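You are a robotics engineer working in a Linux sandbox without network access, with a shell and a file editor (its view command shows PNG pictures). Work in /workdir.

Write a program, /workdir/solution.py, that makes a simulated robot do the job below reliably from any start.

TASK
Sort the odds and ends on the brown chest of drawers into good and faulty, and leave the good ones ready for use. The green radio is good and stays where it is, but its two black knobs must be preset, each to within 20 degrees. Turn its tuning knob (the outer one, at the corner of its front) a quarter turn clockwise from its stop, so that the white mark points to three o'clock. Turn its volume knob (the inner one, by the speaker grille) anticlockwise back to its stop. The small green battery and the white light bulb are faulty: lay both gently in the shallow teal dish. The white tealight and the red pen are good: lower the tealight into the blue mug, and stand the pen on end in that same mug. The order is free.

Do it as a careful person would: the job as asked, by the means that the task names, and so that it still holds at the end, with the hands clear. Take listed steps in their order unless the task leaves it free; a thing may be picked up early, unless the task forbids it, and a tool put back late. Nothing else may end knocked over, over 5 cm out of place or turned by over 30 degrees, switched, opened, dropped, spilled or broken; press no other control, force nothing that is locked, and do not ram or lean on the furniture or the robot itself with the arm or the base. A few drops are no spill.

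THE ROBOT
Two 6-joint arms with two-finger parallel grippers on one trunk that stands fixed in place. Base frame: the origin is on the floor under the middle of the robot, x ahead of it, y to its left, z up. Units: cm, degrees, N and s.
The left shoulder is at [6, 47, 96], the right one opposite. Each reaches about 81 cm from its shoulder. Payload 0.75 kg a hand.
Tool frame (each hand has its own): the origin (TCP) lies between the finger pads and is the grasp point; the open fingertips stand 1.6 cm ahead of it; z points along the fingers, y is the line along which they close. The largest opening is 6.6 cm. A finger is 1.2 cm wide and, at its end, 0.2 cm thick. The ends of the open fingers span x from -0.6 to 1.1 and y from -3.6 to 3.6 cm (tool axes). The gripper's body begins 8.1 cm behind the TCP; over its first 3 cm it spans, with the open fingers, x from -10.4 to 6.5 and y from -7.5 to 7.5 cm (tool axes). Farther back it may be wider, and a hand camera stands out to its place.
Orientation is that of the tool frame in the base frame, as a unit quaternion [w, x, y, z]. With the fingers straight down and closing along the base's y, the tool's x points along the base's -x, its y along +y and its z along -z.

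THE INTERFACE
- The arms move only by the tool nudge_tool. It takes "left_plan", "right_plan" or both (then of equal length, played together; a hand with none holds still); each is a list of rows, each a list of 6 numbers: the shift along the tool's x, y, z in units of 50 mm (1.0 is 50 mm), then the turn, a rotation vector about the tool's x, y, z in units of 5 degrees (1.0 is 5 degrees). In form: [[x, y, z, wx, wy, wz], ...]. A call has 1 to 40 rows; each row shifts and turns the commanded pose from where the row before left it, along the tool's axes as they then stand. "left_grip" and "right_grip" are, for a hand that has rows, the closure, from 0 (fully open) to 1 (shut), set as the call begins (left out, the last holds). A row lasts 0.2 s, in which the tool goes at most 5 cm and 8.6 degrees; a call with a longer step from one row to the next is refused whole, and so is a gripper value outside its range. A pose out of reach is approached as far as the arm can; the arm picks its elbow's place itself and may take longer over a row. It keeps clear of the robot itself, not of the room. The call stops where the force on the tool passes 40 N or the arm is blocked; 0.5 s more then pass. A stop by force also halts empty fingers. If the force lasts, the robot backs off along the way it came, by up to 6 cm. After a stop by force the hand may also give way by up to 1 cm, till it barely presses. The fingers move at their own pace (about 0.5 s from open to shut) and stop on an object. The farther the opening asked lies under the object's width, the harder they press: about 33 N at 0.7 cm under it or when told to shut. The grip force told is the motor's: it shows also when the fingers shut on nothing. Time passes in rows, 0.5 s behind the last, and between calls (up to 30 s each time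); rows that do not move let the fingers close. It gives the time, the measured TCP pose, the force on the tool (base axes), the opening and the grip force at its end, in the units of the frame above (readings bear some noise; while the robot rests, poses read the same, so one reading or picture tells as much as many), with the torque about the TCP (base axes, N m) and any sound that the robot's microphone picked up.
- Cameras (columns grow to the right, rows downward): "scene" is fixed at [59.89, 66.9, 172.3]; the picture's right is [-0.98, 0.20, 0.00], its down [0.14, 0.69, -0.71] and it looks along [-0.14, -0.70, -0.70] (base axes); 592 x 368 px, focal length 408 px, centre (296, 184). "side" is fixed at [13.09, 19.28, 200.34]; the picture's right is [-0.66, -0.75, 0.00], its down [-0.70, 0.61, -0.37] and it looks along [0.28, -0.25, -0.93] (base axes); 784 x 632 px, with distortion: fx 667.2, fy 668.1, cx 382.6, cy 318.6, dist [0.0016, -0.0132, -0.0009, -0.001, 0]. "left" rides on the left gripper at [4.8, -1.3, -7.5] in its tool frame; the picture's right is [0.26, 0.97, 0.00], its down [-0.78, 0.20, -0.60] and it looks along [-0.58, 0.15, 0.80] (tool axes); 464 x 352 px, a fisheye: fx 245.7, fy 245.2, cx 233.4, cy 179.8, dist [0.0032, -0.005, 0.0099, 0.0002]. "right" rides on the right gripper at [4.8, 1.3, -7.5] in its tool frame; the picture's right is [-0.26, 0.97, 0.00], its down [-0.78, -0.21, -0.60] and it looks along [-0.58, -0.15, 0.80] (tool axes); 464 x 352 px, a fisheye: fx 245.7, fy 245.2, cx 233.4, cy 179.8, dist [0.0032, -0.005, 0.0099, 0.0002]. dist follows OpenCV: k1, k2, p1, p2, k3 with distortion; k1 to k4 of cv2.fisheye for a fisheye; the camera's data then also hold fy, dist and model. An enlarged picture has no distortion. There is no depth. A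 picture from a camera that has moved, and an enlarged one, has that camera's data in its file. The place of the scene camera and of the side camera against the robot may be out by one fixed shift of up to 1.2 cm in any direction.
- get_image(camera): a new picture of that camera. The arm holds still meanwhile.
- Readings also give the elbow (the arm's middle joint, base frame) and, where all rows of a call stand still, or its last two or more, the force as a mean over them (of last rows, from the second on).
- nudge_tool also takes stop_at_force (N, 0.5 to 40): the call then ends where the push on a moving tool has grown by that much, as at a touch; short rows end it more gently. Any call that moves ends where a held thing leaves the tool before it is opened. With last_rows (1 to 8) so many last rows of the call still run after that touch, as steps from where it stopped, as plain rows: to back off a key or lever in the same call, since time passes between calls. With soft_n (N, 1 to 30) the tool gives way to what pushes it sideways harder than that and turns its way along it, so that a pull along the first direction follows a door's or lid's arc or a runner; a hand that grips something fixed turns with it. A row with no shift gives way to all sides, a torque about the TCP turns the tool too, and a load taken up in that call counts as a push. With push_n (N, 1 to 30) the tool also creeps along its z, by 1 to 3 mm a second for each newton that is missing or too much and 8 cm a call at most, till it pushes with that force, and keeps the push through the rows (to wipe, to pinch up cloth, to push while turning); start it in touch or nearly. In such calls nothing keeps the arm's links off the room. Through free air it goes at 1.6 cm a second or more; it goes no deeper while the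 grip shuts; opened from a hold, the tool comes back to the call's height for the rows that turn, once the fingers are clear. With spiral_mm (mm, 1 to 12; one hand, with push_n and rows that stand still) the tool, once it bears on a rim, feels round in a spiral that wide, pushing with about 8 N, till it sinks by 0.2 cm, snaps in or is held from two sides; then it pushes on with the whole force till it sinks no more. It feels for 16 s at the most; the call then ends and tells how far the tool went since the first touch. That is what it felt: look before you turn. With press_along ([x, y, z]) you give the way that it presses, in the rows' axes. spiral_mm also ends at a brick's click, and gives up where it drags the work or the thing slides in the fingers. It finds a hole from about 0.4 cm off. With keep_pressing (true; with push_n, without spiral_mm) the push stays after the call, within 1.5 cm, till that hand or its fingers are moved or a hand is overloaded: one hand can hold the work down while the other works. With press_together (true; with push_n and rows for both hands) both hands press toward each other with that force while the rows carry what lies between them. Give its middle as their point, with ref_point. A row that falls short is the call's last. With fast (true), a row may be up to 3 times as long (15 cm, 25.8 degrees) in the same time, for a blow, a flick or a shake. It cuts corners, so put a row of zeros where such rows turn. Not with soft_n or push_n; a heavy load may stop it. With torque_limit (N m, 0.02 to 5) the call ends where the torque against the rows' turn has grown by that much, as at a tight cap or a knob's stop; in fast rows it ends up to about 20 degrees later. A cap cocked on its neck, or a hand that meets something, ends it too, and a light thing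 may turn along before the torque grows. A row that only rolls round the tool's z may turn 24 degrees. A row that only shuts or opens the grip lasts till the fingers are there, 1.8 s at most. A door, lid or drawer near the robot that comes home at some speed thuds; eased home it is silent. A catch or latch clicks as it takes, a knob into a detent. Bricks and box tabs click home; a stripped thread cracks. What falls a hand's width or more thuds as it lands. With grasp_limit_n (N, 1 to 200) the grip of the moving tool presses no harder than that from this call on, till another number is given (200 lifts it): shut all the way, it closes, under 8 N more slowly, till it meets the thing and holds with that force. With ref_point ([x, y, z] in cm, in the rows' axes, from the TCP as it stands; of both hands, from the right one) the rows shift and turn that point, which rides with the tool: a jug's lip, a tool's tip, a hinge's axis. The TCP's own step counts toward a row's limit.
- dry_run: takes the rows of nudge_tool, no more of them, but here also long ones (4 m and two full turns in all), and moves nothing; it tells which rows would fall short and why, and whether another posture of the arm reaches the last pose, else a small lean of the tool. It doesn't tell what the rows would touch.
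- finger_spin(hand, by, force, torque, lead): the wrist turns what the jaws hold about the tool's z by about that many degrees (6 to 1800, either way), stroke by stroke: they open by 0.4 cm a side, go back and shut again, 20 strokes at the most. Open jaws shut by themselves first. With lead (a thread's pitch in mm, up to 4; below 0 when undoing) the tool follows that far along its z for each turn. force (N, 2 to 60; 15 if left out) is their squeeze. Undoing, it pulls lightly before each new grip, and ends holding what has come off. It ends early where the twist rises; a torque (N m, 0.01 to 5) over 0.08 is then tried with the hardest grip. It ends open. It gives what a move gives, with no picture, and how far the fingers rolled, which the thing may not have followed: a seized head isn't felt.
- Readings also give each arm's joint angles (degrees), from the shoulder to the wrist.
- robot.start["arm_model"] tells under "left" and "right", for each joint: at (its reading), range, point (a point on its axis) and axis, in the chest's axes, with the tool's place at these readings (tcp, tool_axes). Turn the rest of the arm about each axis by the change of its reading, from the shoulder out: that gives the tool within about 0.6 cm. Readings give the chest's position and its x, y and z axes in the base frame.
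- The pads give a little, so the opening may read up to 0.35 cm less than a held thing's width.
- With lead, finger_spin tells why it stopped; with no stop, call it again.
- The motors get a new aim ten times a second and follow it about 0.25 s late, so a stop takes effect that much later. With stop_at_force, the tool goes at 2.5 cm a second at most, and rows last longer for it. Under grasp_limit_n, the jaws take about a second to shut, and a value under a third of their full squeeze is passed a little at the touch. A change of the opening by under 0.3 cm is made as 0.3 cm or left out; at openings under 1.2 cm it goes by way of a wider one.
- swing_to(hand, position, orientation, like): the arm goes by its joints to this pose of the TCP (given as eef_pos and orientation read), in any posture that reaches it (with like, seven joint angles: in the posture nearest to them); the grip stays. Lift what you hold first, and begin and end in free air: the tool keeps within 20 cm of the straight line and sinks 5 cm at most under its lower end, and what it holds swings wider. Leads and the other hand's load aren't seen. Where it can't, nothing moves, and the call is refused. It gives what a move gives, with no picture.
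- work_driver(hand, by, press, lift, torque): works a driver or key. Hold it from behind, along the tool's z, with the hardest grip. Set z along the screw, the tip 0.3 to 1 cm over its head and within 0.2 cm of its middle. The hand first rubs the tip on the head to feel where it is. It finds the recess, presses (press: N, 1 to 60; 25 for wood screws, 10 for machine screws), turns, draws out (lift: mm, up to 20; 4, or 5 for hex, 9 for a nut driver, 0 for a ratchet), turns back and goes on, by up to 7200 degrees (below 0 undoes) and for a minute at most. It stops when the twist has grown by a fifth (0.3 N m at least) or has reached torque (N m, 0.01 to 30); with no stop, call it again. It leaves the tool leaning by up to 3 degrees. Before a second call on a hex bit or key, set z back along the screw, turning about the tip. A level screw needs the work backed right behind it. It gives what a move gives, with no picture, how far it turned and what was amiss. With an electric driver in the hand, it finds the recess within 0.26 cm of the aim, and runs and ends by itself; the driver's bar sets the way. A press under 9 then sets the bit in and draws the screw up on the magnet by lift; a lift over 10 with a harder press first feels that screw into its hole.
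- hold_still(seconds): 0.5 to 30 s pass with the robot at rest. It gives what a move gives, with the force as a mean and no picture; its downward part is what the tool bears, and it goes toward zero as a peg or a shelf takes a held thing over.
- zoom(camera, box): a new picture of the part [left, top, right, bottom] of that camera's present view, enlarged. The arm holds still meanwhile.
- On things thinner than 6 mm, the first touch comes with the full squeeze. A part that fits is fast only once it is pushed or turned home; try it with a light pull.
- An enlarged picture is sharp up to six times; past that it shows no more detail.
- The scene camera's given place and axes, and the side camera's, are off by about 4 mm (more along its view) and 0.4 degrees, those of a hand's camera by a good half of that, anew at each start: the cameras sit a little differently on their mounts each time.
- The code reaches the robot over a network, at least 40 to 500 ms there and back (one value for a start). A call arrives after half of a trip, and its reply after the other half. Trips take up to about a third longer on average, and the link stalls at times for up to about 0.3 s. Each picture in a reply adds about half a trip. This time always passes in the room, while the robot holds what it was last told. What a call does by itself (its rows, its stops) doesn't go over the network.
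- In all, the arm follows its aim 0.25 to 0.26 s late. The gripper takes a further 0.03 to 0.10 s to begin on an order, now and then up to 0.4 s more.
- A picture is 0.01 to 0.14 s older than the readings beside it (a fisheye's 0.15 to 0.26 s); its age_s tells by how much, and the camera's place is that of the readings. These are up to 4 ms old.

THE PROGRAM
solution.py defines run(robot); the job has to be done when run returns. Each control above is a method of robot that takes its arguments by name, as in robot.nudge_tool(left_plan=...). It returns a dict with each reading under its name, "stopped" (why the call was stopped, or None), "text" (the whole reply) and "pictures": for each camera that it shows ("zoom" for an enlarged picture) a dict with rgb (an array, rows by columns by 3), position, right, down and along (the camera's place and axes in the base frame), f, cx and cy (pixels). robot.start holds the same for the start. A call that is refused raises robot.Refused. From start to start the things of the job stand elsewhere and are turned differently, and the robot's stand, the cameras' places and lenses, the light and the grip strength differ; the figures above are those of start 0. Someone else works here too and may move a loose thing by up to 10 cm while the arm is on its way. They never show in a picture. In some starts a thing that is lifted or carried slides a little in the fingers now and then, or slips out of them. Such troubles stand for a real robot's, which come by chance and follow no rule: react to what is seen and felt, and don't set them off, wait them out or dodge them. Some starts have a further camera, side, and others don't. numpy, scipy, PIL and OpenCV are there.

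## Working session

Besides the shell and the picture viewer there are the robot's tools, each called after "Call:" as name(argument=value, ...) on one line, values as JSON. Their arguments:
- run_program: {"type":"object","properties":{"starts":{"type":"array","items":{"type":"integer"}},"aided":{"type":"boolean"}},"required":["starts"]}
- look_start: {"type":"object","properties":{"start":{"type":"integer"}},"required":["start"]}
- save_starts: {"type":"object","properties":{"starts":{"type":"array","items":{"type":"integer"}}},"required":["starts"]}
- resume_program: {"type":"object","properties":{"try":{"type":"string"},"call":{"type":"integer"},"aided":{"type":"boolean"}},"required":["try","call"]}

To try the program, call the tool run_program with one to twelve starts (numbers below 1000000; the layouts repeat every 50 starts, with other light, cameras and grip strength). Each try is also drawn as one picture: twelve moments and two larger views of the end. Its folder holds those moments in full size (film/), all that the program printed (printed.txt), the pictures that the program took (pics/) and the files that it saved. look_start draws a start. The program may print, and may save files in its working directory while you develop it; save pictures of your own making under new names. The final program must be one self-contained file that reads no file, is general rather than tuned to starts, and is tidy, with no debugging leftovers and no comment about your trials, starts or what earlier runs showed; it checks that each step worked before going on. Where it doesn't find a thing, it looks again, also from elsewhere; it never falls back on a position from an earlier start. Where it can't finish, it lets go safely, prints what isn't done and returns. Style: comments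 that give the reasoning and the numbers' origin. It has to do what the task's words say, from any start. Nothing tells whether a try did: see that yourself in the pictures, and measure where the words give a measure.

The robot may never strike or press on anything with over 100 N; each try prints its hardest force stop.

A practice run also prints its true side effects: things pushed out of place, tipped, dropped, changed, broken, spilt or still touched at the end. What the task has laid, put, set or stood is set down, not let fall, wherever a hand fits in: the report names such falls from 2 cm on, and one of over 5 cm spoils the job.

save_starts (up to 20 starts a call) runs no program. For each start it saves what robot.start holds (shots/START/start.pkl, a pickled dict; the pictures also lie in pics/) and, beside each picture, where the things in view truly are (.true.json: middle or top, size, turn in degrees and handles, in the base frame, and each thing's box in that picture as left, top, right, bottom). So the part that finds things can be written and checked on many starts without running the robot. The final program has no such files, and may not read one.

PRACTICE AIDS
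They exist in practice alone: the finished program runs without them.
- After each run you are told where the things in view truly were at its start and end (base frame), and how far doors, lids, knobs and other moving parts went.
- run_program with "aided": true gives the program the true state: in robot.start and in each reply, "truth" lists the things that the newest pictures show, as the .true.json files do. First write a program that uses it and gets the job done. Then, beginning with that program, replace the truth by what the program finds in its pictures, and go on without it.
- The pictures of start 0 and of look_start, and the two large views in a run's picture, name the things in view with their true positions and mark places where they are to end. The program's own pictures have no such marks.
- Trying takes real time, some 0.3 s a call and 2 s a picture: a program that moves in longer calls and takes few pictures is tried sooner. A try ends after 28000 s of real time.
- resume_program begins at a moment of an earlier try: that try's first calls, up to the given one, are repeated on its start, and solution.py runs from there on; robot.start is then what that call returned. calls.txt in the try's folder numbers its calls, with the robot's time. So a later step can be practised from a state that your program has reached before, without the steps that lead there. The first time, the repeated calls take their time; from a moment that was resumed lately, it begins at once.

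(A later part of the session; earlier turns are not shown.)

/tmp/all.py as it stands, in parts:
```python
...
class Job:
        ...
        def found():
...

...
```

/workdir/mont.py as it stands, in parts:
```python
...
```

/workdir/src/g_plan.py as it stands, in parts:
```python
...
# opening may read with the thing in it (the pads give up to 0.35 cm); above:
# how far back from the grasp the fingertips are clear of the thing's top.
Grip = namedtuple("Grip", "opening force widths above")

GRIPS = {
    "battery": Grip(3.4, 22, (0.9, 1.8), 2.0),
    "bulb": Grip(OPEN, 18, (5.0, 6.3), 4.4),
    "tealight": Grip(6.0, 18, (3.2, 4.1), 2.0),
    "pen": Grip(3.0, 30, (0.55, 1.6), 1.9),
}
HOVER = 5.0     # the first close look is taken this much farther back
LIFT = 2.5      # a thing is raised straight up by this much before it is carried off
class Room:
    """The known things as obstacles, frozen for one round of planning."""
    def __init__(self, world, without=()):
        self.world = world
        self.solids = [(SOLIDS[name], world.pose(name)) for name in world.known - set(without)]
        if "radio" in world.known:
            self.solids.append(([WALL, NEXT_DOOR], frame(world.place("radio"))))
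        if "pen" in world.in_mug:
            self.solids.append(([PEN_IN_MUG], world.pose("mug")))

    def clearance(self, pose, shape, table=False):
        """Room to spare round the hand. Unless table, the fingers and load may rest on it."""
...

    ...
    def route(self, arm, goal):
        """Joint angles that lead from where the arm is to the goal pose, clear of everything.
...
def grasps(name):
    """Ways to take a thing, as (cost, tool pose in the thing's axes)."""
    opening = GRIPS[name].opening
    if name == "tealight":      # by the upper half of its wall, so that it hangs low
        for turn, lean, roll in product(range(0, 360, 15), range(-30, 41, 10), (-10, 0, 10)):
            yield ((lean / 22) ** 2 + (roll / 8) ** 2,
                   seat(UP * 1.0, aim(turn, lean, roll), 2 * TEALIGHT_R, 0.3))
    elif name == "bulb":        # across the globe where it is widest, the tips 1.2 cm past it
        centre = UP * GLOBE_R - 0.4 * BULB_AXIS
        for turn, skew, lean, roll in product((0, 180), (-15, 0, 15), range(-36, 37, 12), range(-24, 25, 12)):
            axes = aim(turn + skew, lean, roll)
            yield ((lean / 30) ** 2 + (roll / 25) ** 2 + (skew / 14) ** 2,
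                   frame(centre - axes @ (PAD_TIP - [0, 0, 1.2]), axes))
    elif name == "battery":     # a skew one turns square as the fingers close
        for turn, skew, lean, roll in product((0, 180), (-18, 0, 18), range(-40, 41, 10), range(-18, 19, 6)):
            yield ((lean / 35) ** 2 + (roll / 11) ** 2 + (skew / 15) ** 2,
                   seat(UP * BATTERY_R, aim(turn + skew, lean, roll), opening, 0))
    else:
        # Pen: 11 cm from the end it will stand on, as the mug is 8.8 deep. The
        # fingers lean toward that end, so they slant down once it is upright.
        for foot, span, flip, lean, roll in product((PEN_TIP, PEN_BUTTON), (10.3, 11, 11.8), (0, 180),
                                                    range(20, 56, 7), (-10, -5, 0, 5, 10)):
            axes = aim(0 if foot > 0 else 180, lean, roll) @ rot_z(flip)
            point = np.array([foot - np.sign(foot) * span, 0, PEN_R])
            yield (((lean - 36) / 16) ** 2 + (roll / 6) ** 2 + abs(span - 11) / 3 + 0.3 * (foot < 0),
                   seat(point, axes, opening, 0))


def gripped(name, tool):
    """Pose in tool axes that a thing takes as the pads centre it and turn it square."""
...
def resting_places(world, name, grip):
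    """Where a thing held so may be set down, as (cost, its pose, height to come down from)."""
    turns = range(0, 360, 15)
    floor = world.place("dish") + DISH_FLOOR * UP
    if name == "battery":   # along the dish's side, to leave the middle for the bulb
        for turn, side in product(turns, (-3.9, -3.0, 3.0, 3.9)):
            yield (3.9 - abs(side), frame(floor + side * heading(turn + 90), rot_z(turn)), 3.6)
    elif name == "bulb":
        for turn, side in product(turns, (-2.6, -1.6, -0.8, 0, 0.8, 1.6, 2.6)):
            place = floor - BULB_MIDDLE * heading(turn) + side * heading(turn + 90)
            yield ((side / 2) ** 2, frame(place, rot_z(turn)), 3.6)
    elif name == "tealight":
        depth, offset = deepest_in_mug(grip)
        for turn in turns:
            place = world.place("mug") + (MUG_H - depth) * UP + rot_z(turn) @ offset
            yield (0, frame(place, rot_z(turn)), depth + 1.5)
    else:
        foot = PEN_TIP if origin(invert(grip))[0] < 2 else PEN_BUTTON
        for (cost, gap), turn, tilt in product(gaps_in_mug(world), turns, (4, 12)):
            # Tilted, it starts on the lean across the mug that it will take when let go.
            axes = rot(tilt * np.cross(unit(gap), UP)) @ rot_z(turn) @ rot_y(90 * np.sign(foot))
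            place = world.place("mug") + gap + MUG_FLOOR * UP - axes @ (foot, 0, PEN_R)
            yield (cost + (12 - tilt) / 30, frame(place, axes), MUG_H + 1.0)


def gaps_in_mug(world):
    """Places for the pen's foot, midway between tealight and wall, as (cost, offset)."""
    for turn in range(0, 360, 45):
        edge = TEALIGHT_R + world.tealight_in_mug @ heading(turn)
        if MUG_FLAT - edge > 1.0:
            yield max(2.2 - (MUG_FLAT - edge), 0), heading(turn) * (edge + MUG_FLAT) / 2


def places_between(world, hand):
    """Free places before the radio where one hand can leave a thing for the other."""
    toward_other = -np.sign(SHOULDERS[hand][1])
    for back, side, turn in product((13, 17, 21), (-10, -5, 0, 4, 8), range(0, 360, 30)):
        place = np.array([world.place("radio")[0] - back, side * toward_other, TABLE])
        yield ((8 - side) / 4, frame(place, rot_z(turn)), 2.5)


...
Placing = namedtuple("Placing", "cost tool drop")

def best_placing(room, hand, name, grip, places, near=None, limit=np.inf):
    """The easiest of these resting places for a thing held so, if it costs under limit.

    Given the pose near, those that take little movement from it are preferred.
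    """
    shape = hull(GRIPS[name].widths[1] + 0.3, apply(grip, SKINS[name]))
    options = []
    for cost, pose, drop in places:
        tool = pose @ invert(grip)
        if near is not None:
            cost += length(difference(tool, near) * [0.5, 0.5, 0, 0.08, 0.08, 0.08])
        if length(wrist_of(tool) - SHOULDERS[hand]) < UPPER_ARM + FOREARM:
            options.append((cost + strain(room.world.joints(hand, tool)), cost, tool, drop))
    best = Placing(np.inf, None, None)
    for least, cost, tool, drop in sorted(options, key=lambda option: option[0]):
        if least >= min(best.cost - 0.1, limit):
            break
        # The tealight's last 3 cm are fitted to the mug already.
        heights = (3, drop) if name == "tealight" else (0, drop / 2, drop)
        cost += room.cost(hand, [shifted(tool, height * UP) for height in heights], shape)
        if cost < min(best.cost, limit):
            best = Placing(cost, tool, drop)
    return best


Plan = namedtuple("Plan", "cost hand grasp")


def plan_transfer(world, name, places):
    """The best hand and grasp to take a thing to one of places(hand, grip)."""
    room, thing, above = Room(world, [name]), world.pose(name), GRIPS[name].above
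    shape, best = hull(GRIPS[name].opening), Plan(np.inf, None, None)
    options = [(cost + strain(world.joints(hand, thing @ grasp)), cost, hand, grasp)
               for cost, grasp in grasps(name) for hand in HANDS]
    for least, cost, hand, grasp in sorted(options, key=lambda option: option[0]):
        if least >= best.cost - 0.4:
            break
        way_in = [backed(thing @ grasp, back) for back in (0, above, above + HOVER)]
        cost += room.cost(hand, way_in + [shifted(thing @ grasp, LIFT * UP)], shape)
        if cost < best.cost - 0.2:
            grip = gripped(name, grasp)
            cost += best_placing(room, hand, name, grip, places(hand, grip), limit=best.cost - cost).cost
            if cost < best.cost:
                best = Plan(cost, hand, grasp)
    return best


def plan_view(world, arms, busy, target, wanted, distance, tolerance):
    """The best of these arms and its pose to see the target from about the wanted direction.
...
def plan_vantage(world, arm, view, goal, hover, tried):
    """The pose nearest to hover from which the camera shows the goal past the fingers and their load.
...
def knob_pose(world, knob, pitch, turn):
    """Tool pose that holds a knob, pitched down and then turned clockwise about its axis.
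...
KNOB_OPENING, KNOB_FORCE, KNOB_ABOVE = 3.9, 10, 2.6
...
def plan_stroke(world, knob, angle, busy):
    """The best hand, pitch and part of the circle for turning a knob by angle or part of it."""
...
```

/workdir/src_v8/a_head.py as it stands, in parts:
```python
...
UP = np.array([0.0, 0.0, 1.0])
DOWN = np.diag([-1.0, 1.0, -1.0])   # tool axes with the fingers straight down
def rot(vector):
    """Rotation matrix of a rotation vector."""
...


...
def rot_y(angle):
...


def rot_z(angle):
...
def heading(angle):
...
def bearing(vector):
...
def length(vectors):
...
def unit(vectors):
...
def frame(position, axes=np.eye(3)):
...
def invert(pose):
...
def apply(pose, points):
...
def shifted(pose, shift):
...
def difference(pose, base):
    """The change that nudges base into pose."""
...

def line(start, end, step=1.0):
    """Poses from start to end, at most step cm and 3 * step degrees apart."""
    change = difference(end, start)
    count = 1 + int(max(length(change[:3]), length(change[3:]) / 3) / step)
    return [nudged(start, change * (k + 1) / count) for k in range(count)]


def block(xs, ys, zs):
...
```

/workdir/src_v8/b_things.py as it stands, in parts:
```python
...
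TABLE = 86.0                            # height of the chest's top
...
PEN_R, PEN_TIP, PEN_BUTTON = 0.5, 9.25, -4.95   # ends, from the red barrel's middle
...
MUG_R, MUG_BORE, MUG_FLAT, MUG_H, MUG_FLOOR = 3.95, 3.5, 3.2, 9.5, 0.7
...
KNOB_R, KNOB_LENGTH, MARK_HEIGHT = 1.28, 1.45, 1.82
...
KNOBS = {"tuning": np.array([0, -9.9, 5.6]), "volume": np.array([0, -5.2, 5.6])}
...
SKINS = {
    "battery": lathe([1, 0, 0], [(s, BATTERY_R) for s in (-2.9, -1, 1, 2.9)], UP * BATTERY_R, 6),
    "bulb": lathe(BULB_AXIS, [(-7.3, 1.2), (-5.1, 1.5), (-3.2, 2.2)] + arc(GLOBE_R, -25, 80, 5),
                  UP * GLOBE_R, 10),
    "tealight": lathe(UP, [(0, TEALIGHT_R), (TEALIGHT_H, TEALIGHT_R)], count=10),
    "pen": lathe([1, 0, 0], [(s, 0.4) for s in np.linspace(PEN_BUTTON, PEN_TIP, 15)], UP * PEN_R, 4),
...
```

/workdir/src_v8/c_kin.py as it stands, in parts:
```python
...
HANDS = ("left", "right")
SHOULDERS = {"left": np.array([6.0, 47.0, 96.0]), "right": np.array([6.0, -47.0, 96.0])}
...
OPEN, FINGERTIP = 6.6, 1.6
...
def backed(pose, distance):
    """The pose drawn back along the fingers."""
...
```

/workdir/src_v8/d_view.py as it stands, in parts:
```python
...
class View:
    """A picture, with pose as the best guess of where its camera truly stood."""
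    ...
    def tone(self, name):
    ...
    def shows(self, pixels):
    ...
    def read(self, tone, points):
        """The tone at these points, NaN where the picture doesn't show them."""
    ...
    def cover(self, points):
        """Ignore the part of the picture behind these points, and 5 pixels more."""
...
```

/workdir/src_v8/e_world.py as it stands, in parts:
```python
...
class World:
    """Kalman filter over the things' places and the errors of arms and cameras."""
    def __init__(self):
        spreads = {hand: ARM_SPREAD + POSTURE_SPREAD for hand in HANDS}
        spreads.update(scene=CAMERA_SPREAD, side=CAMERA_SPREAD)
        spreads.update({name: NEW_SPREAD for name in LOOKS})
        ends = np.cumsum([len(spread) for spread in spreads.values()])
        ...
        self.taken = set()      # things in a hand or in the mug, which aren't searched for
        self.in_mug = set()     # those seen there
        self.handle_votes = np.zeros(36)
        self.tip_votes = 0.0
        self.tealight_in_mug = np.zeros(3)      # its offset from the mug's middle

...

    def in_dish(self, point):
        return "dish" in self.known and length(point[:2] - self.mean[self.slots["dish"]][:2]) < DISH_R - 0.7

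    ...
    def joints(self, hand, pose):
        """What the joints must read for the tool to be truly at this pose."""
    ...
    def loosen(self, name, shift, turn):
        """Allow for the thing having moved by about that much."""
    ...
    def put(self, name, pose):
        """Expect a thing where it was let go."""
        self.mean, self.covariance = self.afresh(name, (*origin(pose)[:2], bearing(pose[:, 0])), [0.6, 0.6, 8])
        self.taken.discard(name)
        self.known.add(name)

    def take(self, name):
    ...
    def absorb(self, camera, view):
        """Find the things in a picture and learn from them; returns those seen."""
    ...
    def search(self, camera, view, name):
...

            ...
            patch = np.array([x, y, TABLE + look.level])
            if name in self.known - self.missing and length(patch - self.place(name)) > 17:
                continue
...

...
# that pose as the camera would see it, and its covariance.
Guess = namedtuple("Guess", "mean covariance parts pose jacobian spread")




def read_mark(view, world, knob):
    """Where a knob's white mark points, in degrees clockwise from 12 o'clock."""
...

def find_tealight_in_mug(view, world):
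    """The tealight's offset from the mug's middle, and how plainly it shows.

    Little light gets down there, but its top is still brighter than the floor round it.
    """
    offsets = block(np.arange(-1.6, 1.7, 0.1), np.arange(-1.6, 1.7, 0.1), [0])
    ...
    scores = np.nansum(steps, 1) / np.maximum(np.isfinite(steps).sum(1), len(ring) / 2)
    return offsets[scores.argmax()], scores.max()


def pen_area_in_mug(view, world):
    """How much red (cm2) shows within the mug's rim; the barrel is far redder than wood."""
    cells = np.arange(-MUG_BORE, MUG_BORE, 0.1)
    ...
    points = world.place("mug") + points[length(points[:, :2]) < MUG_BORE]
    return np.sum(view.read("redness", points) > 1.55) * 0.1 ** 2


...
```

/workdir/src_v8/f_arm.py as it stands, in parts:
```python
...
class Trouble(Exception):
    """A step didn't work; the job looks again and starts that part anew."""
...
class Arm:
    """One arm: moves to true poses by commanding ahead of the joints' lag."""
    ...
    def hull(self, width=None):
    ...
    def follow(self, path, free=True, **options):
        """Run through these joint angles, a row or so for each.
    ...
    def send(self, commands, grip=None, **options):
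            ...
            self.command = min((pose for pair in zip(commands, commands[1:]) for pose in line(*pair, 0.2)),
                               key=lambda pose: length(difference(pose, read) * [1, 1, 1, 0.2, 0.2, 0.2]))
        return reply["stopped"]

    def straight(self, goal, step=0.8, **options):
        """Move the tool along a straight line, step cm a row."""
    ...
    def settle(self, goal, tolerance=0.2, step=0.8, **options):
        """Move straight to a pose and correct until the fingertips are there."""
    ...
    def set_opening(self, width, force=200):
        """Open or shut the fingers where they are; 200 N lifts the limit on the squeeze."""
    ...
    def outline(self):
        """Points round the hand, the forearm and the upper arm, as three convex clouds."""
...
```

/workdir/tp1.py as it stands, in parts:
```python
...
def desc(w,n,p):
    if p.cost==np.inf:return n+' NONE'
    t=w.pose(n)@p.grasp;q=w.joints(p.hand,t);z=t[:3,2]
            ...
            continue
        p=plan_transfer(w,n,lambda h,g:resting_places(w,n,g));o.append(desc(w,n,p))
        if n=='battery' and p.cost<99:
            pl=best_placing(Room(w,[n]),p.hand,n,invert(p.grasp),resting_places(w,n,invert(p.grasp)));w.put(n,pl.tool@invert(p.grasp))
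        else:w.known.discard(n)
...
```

```bash
cd /workdir && cat > src/h_job.py <<'EOF'
# ---------------------------------------------------------------------- the job

GOALS = {"battery": "dish", "bulb": "dish", "tealight": "mug", "pen": "mug"}
# Where the white marks are to point, clockwise from 12 o'clock, where the stops are.
PRESETS = {"tuning": 90.0, "volume": 0.0}
# The pen comes last, as it stands in the way of the tealight and may of the
# knobs. Then the dish is checked once more, and what failed there is tried anew.
ORDER = ("battery", "bulb", "tealight", "knobs", "pen", "battery", "bulb")
ATTEMPTS = 6


class Job:
    """The steps of the job. One arm works at a time; the other waits before its shoulder."""

    def __init__(self, robot):
        self.robot, self.world = robot, World()
        self.arms = {hand: Arm(robot, self.world, hand) for hand in HANDS}
        self.fixed = [camera for camera in ("scene", "side") if camera in robot.start["pictures"]]
        self.busy = None    # the arm that is out over the chest

    @property
    def held(self):
        return self.busy and self.busy.held

    # -- getting about

    def park(self, arm):
        if arm:
            rest = frame(SHOULDERS[arm.hand] + [22, 0, 18], DOWN)
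            arm.follow(Room(self.world).route(arm, rest), grip=OPEN, grasp_limit_n=200)
        self.busy = None

    def go(self, arm, goal, **options):
        """Bring an arm to a pose by a clear way."""
        if self.busy is not arm:
            self.park(self.busy)
        self.busy = arm
        if apart(goal, arm.pose) < 2:
            arm.straight(goal, **options)
        else:
            arm.follow(Room(self.world).route(arm, goal), **options)

    # -- looking

    def look(self, camera, picture=None):
        """Learn from a new picture; returns its view, with the things found in it as seen."""
        picture = picture or self.robot.get_image(camera=camera)["pictures"][camera]
        if camera in HANDS:
            view = self.arms[camera].view(picture)
        else:
            view = View(picture)
            for arm in self.arms.values():
                for cloud in arm.outline():
                    view.cover(cloud)
        view.seen = self.world.absorb(camera, view)
        return view

    def look_at(self, target, wanted=(0.4, 0, -1), distance=26, tolerance=25, hands=HANDS):
        """Take an empty hand to where its camera shows the target, and look."""
        arms = [self.arms[hand] for hand in hands]
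        arm, pose = plan_view(self.world, arms, self.busy, target, wanted, distance, tolerance)
        self.go(arm, pose, grip=OPEN, grasp_limit_n=200)
        return self.look(arm.hand)

    def survey(self):
        """Look over the chest with every camera, which also calibrates the arms."""
        for camera in self.fixed:
            self.look(camera, self.robot.start["pictures"][camera])
        for arm in self.arms.values():
            self.park(arm)
        for camera in self.fixed:
            self.look(camera)
        for hand, side in (("left", 1), ("right", -1)):
            for y in (28, 14, 2):
                self.look_at(np.array([46, side * y, TABLE]), (0.45, -0.25 * side, -1), 36, hands=[hand])

    def locate(self, name):
        """Search for a thing until it has been seen, unless its place is known."""
        world = self.world
        if not world.found(name):
            self.park(self.busy)
        for camera in self.fixed:
            if not world.found(name):
                self.look(camera)
        targets = block((40, 56), (-36, -18, 0, 18, 34), [TABLE])
        if name in world.known:     # first round where it was
            last = world.place(name)
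            targets = [last] + sorted(targets, key=lambda target: length(target - last))
        for target in targets:
            if not world.found(name):
                self.look_at(target, distance=34)
        if not world.found(name):
            raise Trouble(f"the {name} wasn't found")

    # -- things

    def transfer(self, name):
        """Bring a thing to its goal and see that it is there."""
        for _ in range(3):      # more than once only if it is put down on the way
            if not self.held:
                if self.has_arrived(name):
                    return
                self.pick(name)
            self.set_down(self.busy, GOALS[name])
        if not self.has_arrived(name):
            raise Trouble(f"the {name} isn't in the {GOALS[name]}")

    def has_arrived(self, name):
        """Whether a new look shows the thing in its goal. If not, its place is found."""
        world, goal = self.world, GOALS[name]
        for needed in ("radio", goal):
            self.locate(needed)
        if goal == "mug" and not world.found(name):     # let go or lost, perhaps over the mug
            there = self.seen_in_mug(name)
            world.pen_stands |= there and name == "pen"
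            if there:
                world.take(name)
                return True
            if name in world.taken:
                world.lose(name, world.pose("mug"))
        elif name in world.known and world.in_dish(world.place(name)):
            if name not in self.look_at(world.place(name), (0.15, 0, -1), 24).seen:
                world.missing.add(name)
        self.locate(name)
        return goal == "dish" and world.in_dish(world.place(name))

    def seen_in_mug(self, name):
        """Look into the mug from above, and from a second place before giving up."""
        world = self.world
        for wanted, further in ((-UP, 0), ((0.25, 0, -1), 3)):
            distance = (24 if name == "tealight" else 30) + further
            view = self.look_at(world.place("mug") + UP, wanted, distance, 11)
            if "mug" in view.seen and (pen_in_mug if name == "pen" else tealight_in_mug)(view, world):
                return True
        return False

    def pick(self, name):
        """Take a thing with the hand and grasp that suit its goal, and raise it."""
        world, grip = self.world, GRIPS[name]
        plan = (plan_transfer(world, name, GOALS[name]) or plan_transfer(world, name, None))
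        if not plan:
            raise Trouble(f"no hand can take the {name}")
        arm, planned = self.arms[plan.hand], world.pose(name)

        def grasp(back):
            pose = world.pose(name)
            if name == "tealight":      # it looks the same all round
                pose[:3, :3] = planned[:3, :3]
            return backed(pose @ plan.grasp, back)

        def check():
            if name not in self.look(arm.hand).seen:
                world.missing.add(name)
                raise Trouble(f"the {name} isn't where it was")
            if apart(grasp(0), planned @ plan.grasp) > 2.2:
                raise Trouble(f"the {name} has been moved")

        self.go(arm, grasp(grip.above + HOVER), grip=grip.opening, grasp_limit_n=200)
        check()
        arm.settle(grasp(grip.above), 0.3)
        check()
        arm.settle(grasp(0.6), step=0.5)
        # Thin things are taken with the fingertips on the chest: aiming 0.3 cm
        # too low makes sure of that and presses with 2 to 3 N.
        press = 0.3 if name in ("battery", "pen") else 0.0
        arm.straight(shifted(grasp(0), -press * UP), 0.3, free=False)
        arm.set_opening(0, grip.force)
        if not grip.widths[0] <= arm.width <= grip.widths[1]:
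            world.loosen(name, 1.0, 10)
            raise Trouble(f"the fingers missed the {name}")
        tool = shifted(arm.pose, UP * max(grasp(0)[2, 3] - arm.pose[2, 3], 0) * (press > 0))
        arm.held, arm.grip = name, gripped(name, invert(world.pose(name)) @ tool)
        world.take(name)
        arm.straight(shifted(arm.pose, LIFT * UP), 0.5, free=False)

    def set_down(self, arm, goal):
        """Lower the held thing into the goal or, if that can't be done, onto a free place."""
        placing = goal and self.approach(arm, goal)
        if not placing:
            goal, placing = None, self.approach(arm, None)
        if not placing:
            raise Trouble(f"there is no place for the {arm.held}")
        self.lower(arm, goal, placing)
        self.release(arm, goal, placing)

    def approach(self, arm, goal):
        """Carry the held thing toward its place until a look from close by confirms the plan."""
        view, tried = self.look(arm.hand), []
        placing = plan_placing(self.world, arm, goal)
        for _ in range(6):
            if not placing:
                break
            hover, planned = shifted(placing.tool, placing.drop * UP), placing.tool
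            self.go(arm, plan_vantage(self.world, arm, view, goal, hover, tried) if goal else hover)
            view = self.look(arm.hand)
            seen = not goal or goal in view.seen
            if not seen:
                tried.append(arm.pose)
                for camera in self.fixed:
                    self.look(camera)
            placing = plan_placing(self.world, arm, goal, planned)
            if seen and placing and apart(placing.tool, planned) < 2.5:
                return placing
        return None

    def lower(self, arm, goal, placing):
        """Come down in stages. The mug is narrow, so there the aim is checked on the way."""
        self.go(arm, shifted(placing.tool, placing.drop * UP))
        for height in (placing.drop, 2.4) if goal == "mug" else ():
            arm.settle(shifted(placing.tool, height * UP), 0.25, 0.6)
            self.look(arm.hand)
            planned, placing = placing.tool, plan_placing(self.world, arm, goal, placing.tool)
            if not placing or apart(placing.tool, planned) > 2.5 or not self.world.found(goal):
                raise Trouble(f"the mug or the {arm.held} has moved")
        arm.settle(shifted(placing.tool, 0.8 * UP), 0.2, 0.4)
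        arm.straight(placing.tool, 0.25, free=False)

    def release(self, arm, goal, placing):
        """Open just enough to let go, and draw the fingers out without touching anything."""
        name, pose = arm.held, arm.pose
        arm.held = None
        arm.set_opening(min(arm.width + GRIPS[name].slack, OPEN))
        if goal != "mug":
            self.world.put(name, pose @ arm.grip)
            arm.straight(shifted(backed(pose, 2.0), 3.5 * UP), 0.5, free=False)
        elif name == "tealight":    # it has left the fingers, which may now close
            arm.straight(shifted(pose, placing.drop * UP), 0.4, free=False, grip=2.0)
        else:
            self.world.pen_stands = True
            arm.straight(backed(pose, 7), 0.5, free=False)

    # -- knobs

    def preset_knobs(self):
        """Turn the knobs stroke by stroke until one look shows both marks pointing right."""
        self.locate("radio")
        world = self.world
        for _ in range(10):
            between = apply(world.pose("radio"), np.mean(list(KNOBS.values()), 0))
            view = self.look_at(between, (1, 0, -0.3), 19, 14)
            # The knobs' range is 270 degrees, so a mark is never deep in the last quarter.
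            errors = {knob: PRESETS[knob] - (read_mark(view, world, knob) + 45) % 360 + 45 for knob in KNOBS}
            wrong = [knob for knob in KNOBS if abs(errors[knob]) > 7]
            if not wrong:
                return
            self.stroke(wrong[0], float(np.clip(errors[wrong[0]], -52, 52)))
        raise Trouble("the knobs don't follow")

    def stroke(self, knob, angle):
        """Grip a knob, roll the hand about its axis and let go."""
        world = self.world
        plan = plan_stroke(world, knob, angle, self.busy and self.busy.hand)
        if plan.hand is None:
            raise Trouble(f"no hand can get at the {knob} knob")
        arm = self.arms[plan.hand]

        def hold(turn, back=0.0):
            return backed(knob_pose(world, knob, plan.pitch, turn), back)

        self.go(arm, hold(plan.first, KNOB_ABOVE + 3), grip=KNOB_OPENING, grasp_limit_n=200)
        for back in (KNOB_ABOVE, 1.4):      # the last leaves the tips just before the knob
            if "radio" not in self.look(arm.hand).seen:
                raise Trouble("the radio isn't where it was")
            arm.settle(hold(plan.first, back), 0.25, 0.5)
        arm.straight(hold(plan.first), 0.4, free=False)
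        arm.set_opening(0, KNOB_FORCE)
        if abs(arm.width - 2 * KNOB_R) > 0.5:
            raise Trouble(f"the fingers missed the {knob} knob")
        turns = np.linspace(plan.first, plan.last, 3 + int(abs(plan.last - plan.first) / 2.5))
        arm.follow([world.joints(arm.hand, hold(turn)) for turn in turns[1:]], free=False)
        arm.set_opening(KNOB_OPENING)
        arm.straight(hold(plan.last, KNOB_ABOVE + 3), 0.6, free=False)

    # -- when something goes wrong

    def attempt(self, step, *arguments):
        """Try a step until it works; returns whether it did."""
        for count in range(ATTEMPTS):
            try:
                if count:
                    self.recover()
                step(*arguments)
                return True
            except (Trouble, self.robot.Refused) as trouble:
                print(f"Trouble: {trouble}.")
        return False

    def recover(self):
        """Get the working hand clear, and note where a thing that it lost may lie."""
        arm, world = self.busy, self.world
        if self.held:
            arm.set_opening(0, GRIPS[arm.held].force)
            if arm.width < GRIPS[arm.held].widths[0]:
                world.lose(arm.held, arm.pose @ arm.grip)
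                arm.held = None
        if self.held:
            load = apply(arm.pose @ arm.grip, SKINS[arm.held])
            in_mug = length((load - world.place("mug"))[:, :2]).min() < MUG_R + 1
            rise = TABLE + LIFT + MUG_H * in_mug - load[:, 2].min()
            arm.straight(shifted(arm.pose, max(rise, 0) * UP), free=False)
        elif arm:
            arm.set_opening(min(arm.width + 1.2, OPEN))
            if Room(world).clearance(arm.pose, arm.hull(), table=True) < 2:
                arm.straight(backed(arm.pose, 3), free=False)

    def let_go(self):
        """Leave the hand empty after a step that was given up."""
        self.recover()
        if self.held:
            self.set_down(self.busy, None)


def run(robot):
    job, done = Job(robot), {}
    job.attempt(job.survey)
    for part in ORDER:
        done[part] = job.attempt(job.preset_knobs) if part == "knobs" else job.attempt(job.transfer, part)
        if not done[part] and not job.attempt(job.let_go) and job.held:
            break       # it is safer in the hand than dropped
    if not job.held:
        job.attempt(job.park, job.busy)
    undone = sorted(part for part in set(ORDER) if not done.get(part))
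    print("Not done: " + ", ".join(undone) if undone else "All done.")
EOF
python3 - <<'EOF'
def sub(p,*pairs):
    s=open(p).read()
    for a,b in pairs:
        assert s.count(a)==1,(p,a,s.count(a))
        s=s.replace(a,b)
    open(p,'w').write(s)
sub('/workdir/src/a_head.py',('''def line(start''','''def apart(pose, other):
    """Distance between two poses; a turn counts by what it moves a point 9 cm away."""
    return length(difference(pose, other) * [1, 1, 1, 0.15, 0.15, 0.15])


def line(start'''))
sub('/workdir/src/f_arm.py',('key=lambda pose: length(difference(pose, read) * [1, 1, 1, 0.2, 0.2, 0.2]))','key=lambda pose: apart(pose, read))'))
sub('/workdir/src/e_world.py',
('''        self.in_mug = set()     # those seen there
''','''        self.pen_stands = False
'''),
('''    def in_dish(self, point):''','''    def found(self, name):
        return name in self.known - self.missing

    def in_dish(self, point):'''),
('''bearing(pose[:, 0])), [0.6, 0.6, 8])
        self.taken.discard(name)
        self.known.add(name)
''','''bearing(pose[:, 0])), [1.2, 1.2, 12])
        self.taken.discard(name)
        self.known.add(name)

    def lose(self, name, pose):
        """Note where a thing got away, to search from there."""
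        self.put(name, pose)
        self.loosen(name, 2.0, 30)
        self.missing.add(name)
'''),
('if name in self.known - self.missing and','if self.found(name) and'),
('''spread")




def read_mark''','''spread")


def read_mark'''),
('''def find_tealight_in_mug(view, world):
    """The tealight's offset from the mug's middle, and how plainly it shows.

    Little light gets down there, but its top is still brighter than the floor round it.
    """''','''def tealight_in_mug(view, world):
    """Whether the tealight lies in the mug; if so, its offset from the middle is noted.

    Little light gets down there, but its top is still brighter than the floor
    round it, by a step of about 20 in the dark tone.
    """'''),
('''    return offsets[scores.argmax()], scores.max()
''','''    if scores.max() > 6:
        world.tealight_offset = offsets[scores.argmax()]
    return scores.max() > 6
'''),
('''self.tealight_in_mug = np.zeros(3)      # its offset from the mug's middle''','''self.tealight_offset = np.zeros(3)      # from the mug's middle, once it is in'''),
('''def pen_area_in_mug(view, world):
    """How much red (cm2) shows within the mug's rim; the barrel is far redder than wood."""''','''def pen_in_mug(view, world):
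    """Whether the pen's barrel, which is far redder than wood, fills 0.5 cm2 of the mug's opening."""'''),
('* 0.1 ** 2\n','* 0.1 ** 2 > 0.5\n'),
)
sub('/workdir/src/g_plan.py',
('if "pen" in world.in_mug:','if world.pen_stands:'),
('''above:
# how far back from the grasp the fingertips are clear of the thing's top.
Grip = namedtuple("Grip", "opening force widths above")''','''above:
# how far back from the grasp the fingertips are clear of the thing's top;
# slack: how much wider the fingers open to let go.
Grip = namedtuple("Grip", "opening force widths above slack")'''),
('(0.9, 1.8), 2.0)','(0.9, 1.8), 2.0, 0.9)'),('(5.0, 6.3), 4.4)','(5.0, 6.3), 4.4, 0.9)'),('(3.2, 4.1), 2.0)','(3.2, 4.1), 2.0, 0.6)'),('(0.55, 1.6), 1.9)','(0.55, 1.6), 1.9, 1.8)'),
('world.tealight_in_mug @','world.tealight_offset @'),
('''def places_between(world, hand):
    """Free places before the radio where one hand can leave a thing for the other."""''','''def free_places(world, hand):
    """Places before the radio where one hand can leave a thing for the other."""'''),
('''def best_placing(room, hand, name, grip, places, near=None, limit=np.inf):
    """The easiest of these resting places for a thing held so, if it costs under limit.

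    Given the pose near, those that take little movement from it are preferred.
    """
''','''def best_placing(room, hand, name, grip, goal, near=None, limit=np.inf):
    """The easiest way to set down a thing held so, if one costs under limit.

    Without a goal, a free place is sought. Given the pose near, those that
    take little movement from it are preferred.
    """
    places = resting_places(room.world, name, grip) if goal else free_places(room.world, hand)
'''),
('''            cost += length(difference(tool, near) * [0.5, 0.5, 0, 0.08, 0.08, 0.08])''','''            cost += apart(tool, near) / 2'''),
('''    best = Placing(np.inf, None, None)
    for least, cost, tool, drop in sorted(options, key=lambda option: option[0]):
        if least >= min(best.cost - 0.1, limit):''','''    best = None
    for least, cost, tool, drop in sorted(options, key=lambda option: option[0]):
        if least >= limit - 0.1:'''),
('''        if cost < min(best.cost, limit):
            best = Placing(cost, tool, drop)
    return best
''','''        if cost < limit:
            best, limit = Placing(cost, tool, drop), cost
    return best


def plan_placing(world, arm, goal, near=None):
    return best_placing(Room(world), arm.hand, arm.held, arm.grip, goal, near)
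'''),
('''Plan = namedtuple("Plan", "cost hand grasp")


def plan_transfer(world, name, places):
    """The best hand and grasp to take a thing to one of places(hand, grip)."""''','''Plan = namedtuple("Plan", "cost hand grasp")


def plan_transfer(world, name, goal):
    """The best hand and grasp to take a thing to the goal, or else to a free place."""'''),
('shape, best = hull(GRIPS[name].opening), Plan(np.inf, None, None)','shape, best, limit = hull(GRIPS[name].opening), None, np.inf'),
('if least >= best.cost - 0.4:','if least >= limit - 0.4:'),
('''        if cost < best.cost - 0.2:
            grip = gripped(name, grasp)
            cost += best_placing(room, hand, name, grip, places(hand, grip), limit=best.cost - cost).cost
            if cost < best.cost:
                best = Plan(cost, hand, grasp)
''','''        placing = cost < limit - 0.2 and best_placing(room, hand, name, gripped(name, grasp), goal,
                                                      limit=limit - cost)
        if placing:
            limit = cost + placing.cost
            best = Plan(limit, hand, grasp)
'''),
('+ 0.3 * (foot < 0)','+ 0.8 * (foot < 0)'),
('''        for (cost, gap), turn, tilt in product(gaps_in_mug(world), turns, (4, 12)):
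            # Tilted, it starts on the lean across the mug that it will take when let go.
            axes = rot(tilt * np.cross(unit(gap), UP)) @ rot_z(turn) @ rot_y(90 * np.sign(foot))
            place = world.place("mug") + gap + MUG_FLOOR * UP - axes @ (foot, 0, PEN_R)
            yield (cost + (12 - tilt) / 30, frame(place, axes), MUG_H + 1.0)
''','''        for (cost, gap), turn in product(gaps_in_mug(world), turns):
            # It leans toward the near side of the rim, to within 0.3 cm of it.
            tilt = np.degrees((MUG_BORE - PEN_R - 0.3 - length(gap)) / (MUG_H - MUG_FLOOR))
            axes = rot(tilt * np.cross(UP, unit(gap))) @ rot_z(turn) @ rot_y(90 * np.sign(foot))
            place = world.place("mug") + gap + MUG_FLOOR * UP - axes @ (foot, 0, PEN_R)
            yield (cost, frame(place, axes), MUG_H + 1.0)
'''),
('heading(turn) * (edge + MUG_FLAT) / 2','heading(turn) * min(edge + 0.8, (edge + MUG_FLAT) / 2)'),
)
sub('/workdir/tp1.py',('if p.cost==np.inf:','if not p:'),("plan_transfer(w,n,lambda h,g:resting_places(w,n,g))","plan_transfer(w,n,GOALS[n])"),("and p.cost<99","and p"),("resting_places(w,n,invert(p.grasp)))","'dish')"))
EOF
./mk.sh; python3 tp1.py 0 1 2 3 4 5 6 7
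```

```text
1696 solution.py
0 5s batt r 1.1 lean 10 roll 0 q[63  0 66 -1] | bulb r 0.7 lean 12 roll 0 q[126  -6  44  25] | teal l 0.8 lean 20 roll 0 q[ 71 -18  60  59] | tun (1.3, 'r', 32, -35, 10) | vol (1.3, 'r', 32, 15, -30) | pen l 3.3 lean 27 roll 0 q[112 -19  29  34]
1 4s batt r 1.4 lean 10 roll 0 q[ 49   2  72 -10] | bulb r 0.7 lean 0 roll 0 q[104   0  61 -97] | teal l 0.1 lean 0 roll 0 q[ 58   0  79 -59] | tun (1.3, 'l', 32, -20, 25) | vol (1.3, 'l', 32, 30, -15) | pen l 4.1 lean 20 roll 0 q[117   5  33 -11]
2 5s batt r 1.1 lean 10 roll 0 q[55 -8 73 48] | bulb r 1.2 lean 17 roll 12 q[117  -5  40  59] | teal l 0.9 lean 20 roll 0 q[102 -17  44  48] | tun (1.6, 'r', 32, -15, 30) | vol (1.9, 'l', 26, 15, -30) | pen l 3.4 lean 27 roll 0 q[123  25  27 -44]
3 7s batt r 1.0 lean 0 roll 0 q[75  0 71 90] | bulb r 1.1 lean 12 roll -12 q[127  -6  44 -65] | teal l 0.7 lean 10 roll 0 q[47 -1 73  4] | tun (1.3, 'r', 32, -35, 10) | vol (1.3, 'r', 32, 15, -30) | pen l 4.7 lean 21 roll 5 q[64 18 85 45]
4 6s batt r 2.1 lean 31 roll -6 q[ 82 -11  36   8] | bulb r 0.9 lean 12 roll 0 q[121 -12  48  54] | teal l 1.9 lean 30 roll 0 q[52  0 49  1] | tun (1.3, 'r', 32, -30, 15) | vol (1.6, 'r', 26, 20, -25) | pen l 2.0 lean 34 roll 0 q[82 36 72 69]
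5 7s batt r 1.0 lean 0 roll 0 q[ 62   0  77 -98] | bulb r 0.7 lean 12 roll 0 q[123  14  51 -73] | teal l 0.0 lean 0 roll 0 q[ 61   0  77 -49] | tun (1.3, 'r', 32, -35, 10) | vol (1.3, 'r', 32, 15, -30) | pen l 2.1 lean 34 roll 0 q[116  47  42 -95]
6 12s batt r 1.6 lean 6 roll -6 q[ 64   0  70 -90] | bulb r 2.0 lean 27 roll -12 q[126 -35  43 -69] | teal l 1.5 lean 20 roll 0 q[ 51  13  65 140] | tun (1.3, 'r', 32, -35, 10) | vol (1.3, 'r', 32, 15, -30) | pen l 2.1 lean 34 roll 0 q[ 96  41  52 -92]
7 7s batt r 1.0 lean 0 roll 0 q[112   0  56  23] | bulb r 0.9 lean 12 roll 0 q[127 -13  48  63] | teal l 0.0 lean 0 roll 0 q[ 67   0  75 -50] | tun (1.3, 'r', 32, -25, 20) | vol (1.4, 'l', 32, 20, -25) | pen l 2.1 lean 34 roll 0 q[107  44  42 -87]
```

Call:
run_program(starts=[1,3], aided=true)

```text
start 1: the program ran to its end; ended at 418 s after 184 calls; force stops 0; side effects: none; picture: runs/009_start1/film.png
truly, at the start (base frame, cm): radio tuning knob middle [53.1, 2.1, 91.6], turned to 0.0 degrees (shut 0.0, open 270.0); radio volume knob middle [53.1, 6.8, 91.6], turned to 90.0 degrees (shut 0.0, open 270.0); aa battery middle [41.3, 0.9, 86.7], turned 63.0 degrees; teal dish middle [50.7, -22.4, 87.6], turned -97.0 degrees; light bulb middle [32.6, -17.4, 88.9], turned 148.0 degrees; tealight middle [34.1, 0.6, 86.8], turned -9.0 degrees; mug middle [40.0, 26.5, 90.7], turned -16.0 degrees; pen middle [35.6, 12.1, 86.5], turned 136.0 degrees; mug top [38.3, 27.0, 86.7], turned -16.0 degrees; radio middle [58.2, 12.0, 95.6], turned -90.0 degrees; coaster middle [36.0, 41.0, 86.3], turned 0.0 degrees
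truly, at the end (base frame, cm): radio tuning knob middle [52.9, 2.1, 91.6], turned to 90.0 degrees (shut 0.0, open 270.0); radio volume knob middle [53.0, 6.8, 91.6], turned to 0.0 degrees (shut 0.0, open 270.0); aa battery middle [50.7, -25.4, 87.3], turned 15.0 degrees; teal dish middle [50.7, -22.4, 87.6], turned -97.0 degrees; light bulb middle [49.8, -21.8, 89.5], turned 44.0 degrees; tealight middle [38.5, 26.1, 87.5], turned -13.0 degrees; mug middle [40.0, 26.5, 90.7], turned -16.0 degrees; pen middle [38.4, 29.7, 93.7], turned 73.0 degrees; mug top [38.3, 27.0, 86.7], turned -16.0 degrees; coaster middle [36.0, 41.0, 86.3], turned 0.0 degrees; teaspoon middle [40.0, -48.0, 80.7], turned 10.0 degrees
truly, parts that move: radio tuning knob turns from 0 (shut) to 270 (open) degrees: 0 at the start, 0 to 90.1 on the way, 90 at the end; radio volume knob turns from 0 (shut) to 270 (open) degrees: 90 at the start, -0 to 90.7 on the way, 0 at the end; dial turns from 0 (shut) to 355 (open) degrees: 0 at the start, 0 to 0 on the way, 0 at the end; top chest drawer slides from 0 (shut) to 333 (open) mm: 0 at the start, 0 to 0 on the way, 0 at the end; second chest drawer slides from 0 (shut) to 333 (open) mm: 0 at the start, 0 to 0 on the way, 0 at the end
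Trouble: the tealight has been moved.
All done.
 185 calls, cpu 29

start 3: the program ran to its end; ended at 424 s after 179 calls; force stops 0; side effects: none; picture: runs/009_start3/film.png
truly, at the start (base frame, cm): radio tuning knob middle [53.1, -7.9, 91.6], turned to 0.0 degrees (shut 0.0, open 270.0); radio volume knob middle [53.1, -3.2, 91.6], turned to 90.0 degrees (shut 0.0, open 270.0); aa battery middle [40.8, -11.0, 86.7], turned 136.0 degrees; teal dish middle [59.1, -26.4, 87.6], turned -15.0 degrees; light bulb middle [36.8, -35.2, 88.9], turned 96.0 degrees; tealight middle [39.2, -2.7, 86.8], turned 77.0 degrees; mug middle [46.7, 17.3, 90.7], turned -83.0 degrees; pen middle [37.2, 10.2, 86.5], turned -111.0 degrees; mug top [46.5, 19.1, 86.7], turned -83.0 degrees; coaster middle [36.0, 31.0, 86.3], turned 0.0 degrees; radio middle [58.2, 2.0, 95.6], turned -90.0 degrees
truly, at the end (base frame, cm): radio tuning knob middle [53.0, -7.9, 91.6], turned to 89.8 degrees (shut 0.0, open 270.0); radio volume knob middle [53.0, -3.2, 91.6], turned to 0.7 degrees (shut 0.0, open 270.0); aa battery middle [56.0, -25.3, 87.3], turned 61.0 degrees; teal dish middle [59.1, -26.4, 87.6], turned -15.0 degrees; light bulb middle [59.7, -26.3, 89.5], turned -91.0 degrees; tealight middle [46.1, 19.0, 87.5], turned 73.0 degrees; mug middle [46.7, 17.3, 90.7], turned -83.0 degrees; pen middle [46.1, 18.2, 92.5], turned -130.0 degrees; mug top [46.5, 19.1, 86.7], turned -83.0 degrees; coaster middle [36.0, 31.0, 86.3], turned 0.0 degrees; teaspoon middle [40.0, -58.0, 80.7], turned 10.0 degrees
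truly, parts that move: radio tuning knob turns from 0 (shut) to 270 (open) degrees: 0 at the start, 0 to 89.8 on the way, 89.8 at the end; radio volume knob turns from 0 (shut) to 270 (open) degrees: 90 at the start, 0.7 to 94.6 on the way, 0.7 at the end; top chest drawer slides from 0 (shut) to 333 (open) mm: 0 at the start, 0 to 0 on the way, 0 at the end; dial turns from 0 (shut) to 355 (open) degrees: 0 at the start, 0 to 0 on the way, 0 at the end
All done.
 180 calls, cpu 31
```

```bash
cd /workdir && cat > fin.py <<'EOF'
# end state of runs
exec(open('dev.py').read())
for d in sorted(sum([glob.glob(f'runs/{r}*') for r in sys.argv[1:]],[])):
    L=pickle.load(open(d+'/log.pkl','rb'));T={}
    for n,a,r in L:
        if isinstance(r,dict):
            for t in r.get('truth',[]):
                if 'centre' in t:T[t['name']]=t
    print(d[5:],*['%s tilt %s z %.1f;'%(n[:4],T[n].get('tilt'),T[n]['centre'][2]) for n in('pen','tealight','aa battery','light bulb') if n in T],[l.strip()[9:] for l in open(d+'/debug.txt') if l.startswith('Trou')])
EOF
python3 fin.py 009 008; python3 mv.py 009_start1 009_start3; cat runs/009_start1/debug.txt | tail -20
```

```text
008_start0 pen tilt 82 z 92.7; teal tilt 0 z 87.5; aa b tilt 25 z 87.3; ligh tilt 0 z 89.5; []
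008_start13 pen tilt 115 z 92.7; teal tilt 0 z 87.5; aa b tilt 14 z 87.3; ligh tilt 0 z 89.5; ["the mug isn't where it was."]
008_start18 pen tilt 60 z 92.5; teal tilt 0 z 87.5; aa b tilt 13 z 87.3; ligh tilt 0 z 89.5; []
008_start2 pen tilt 69 z 92.7; teal tilt 0 z 87.5; aa b tilt 13 z 87.3; ligh tilt 0 z 89.5; []
009_start1 pen tilt 97 z 93.7; teal tilt 0 z 87.5; aa b tilt 1 z 87.3; ligh tilt 0 z 89.5; ['the tealight has been moved.']
009_start3 pen tilt 70 z 92.5; teal tilt 0 z 87.5; aa b tilt 5 z 87.3; ligh tilt 0 z 89.5; []
runs/009_start1
  65-66 tealight [34.1  0.6 86.8]+[-0.8 -9.6  0. ] tilt 0 hand [33.  0. 90.]
  91-92 tealight [38.5 26.4 93.9]+[ 0.  -0.3 -6.3] tilt 0 hand [38. 27. 95.]
  171-172 pen [38.2 29.4 93.8]+[ 0.2  0.3 -0.1] tilt 97 hand [38. 31. 98.]
runs/009_start3
  35-36 aa battery [ 56.  -25.3  87.7]+[ 0.   0.  -0.4] tilt 5 hand [ 56. -24.  89.]
  83-84 tealight [46.7 18.9 93.7]+[-0.4  0.1 -6.1] tilt 1 hand [47. 18. 95.]
  169-170 pen [48.4 21.2 94. ]+[ 0.4 -0.3 -0.2] tilt 89 hand [48. 22. 97.]
  170-171 pen [48.8 20.9 93.8]+[-2.7 -2.7 -1.3] tilt 70 hand [ 51.  28. 100.]
Trouble: the tealight has been moved.
#70 recover []
#71 transfer ['tealight']
#71 pick ['tealight']
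#81 set_down ['left', 'mug']
#92 release ['left', 'mug']
#94 seen_in_mug ['tealight']
#96 preset_knobs []
#98 stroke ['tuning', 52.0]
#111 stroke ['tuning', 37.167276792242205]
#124 stroke ['volume', -52.0]
#137 stroke ['volume', -38.8824368868824]
#151 transfer ['pen']
#151 pick ['pen']
#160 set_down ['left', 'mug']
#172 release ['left', 'mug']
#174 seen_in_mug ['pen']
#179 transfer ['battery']
#182 transfer ['bulb']
All done.
```

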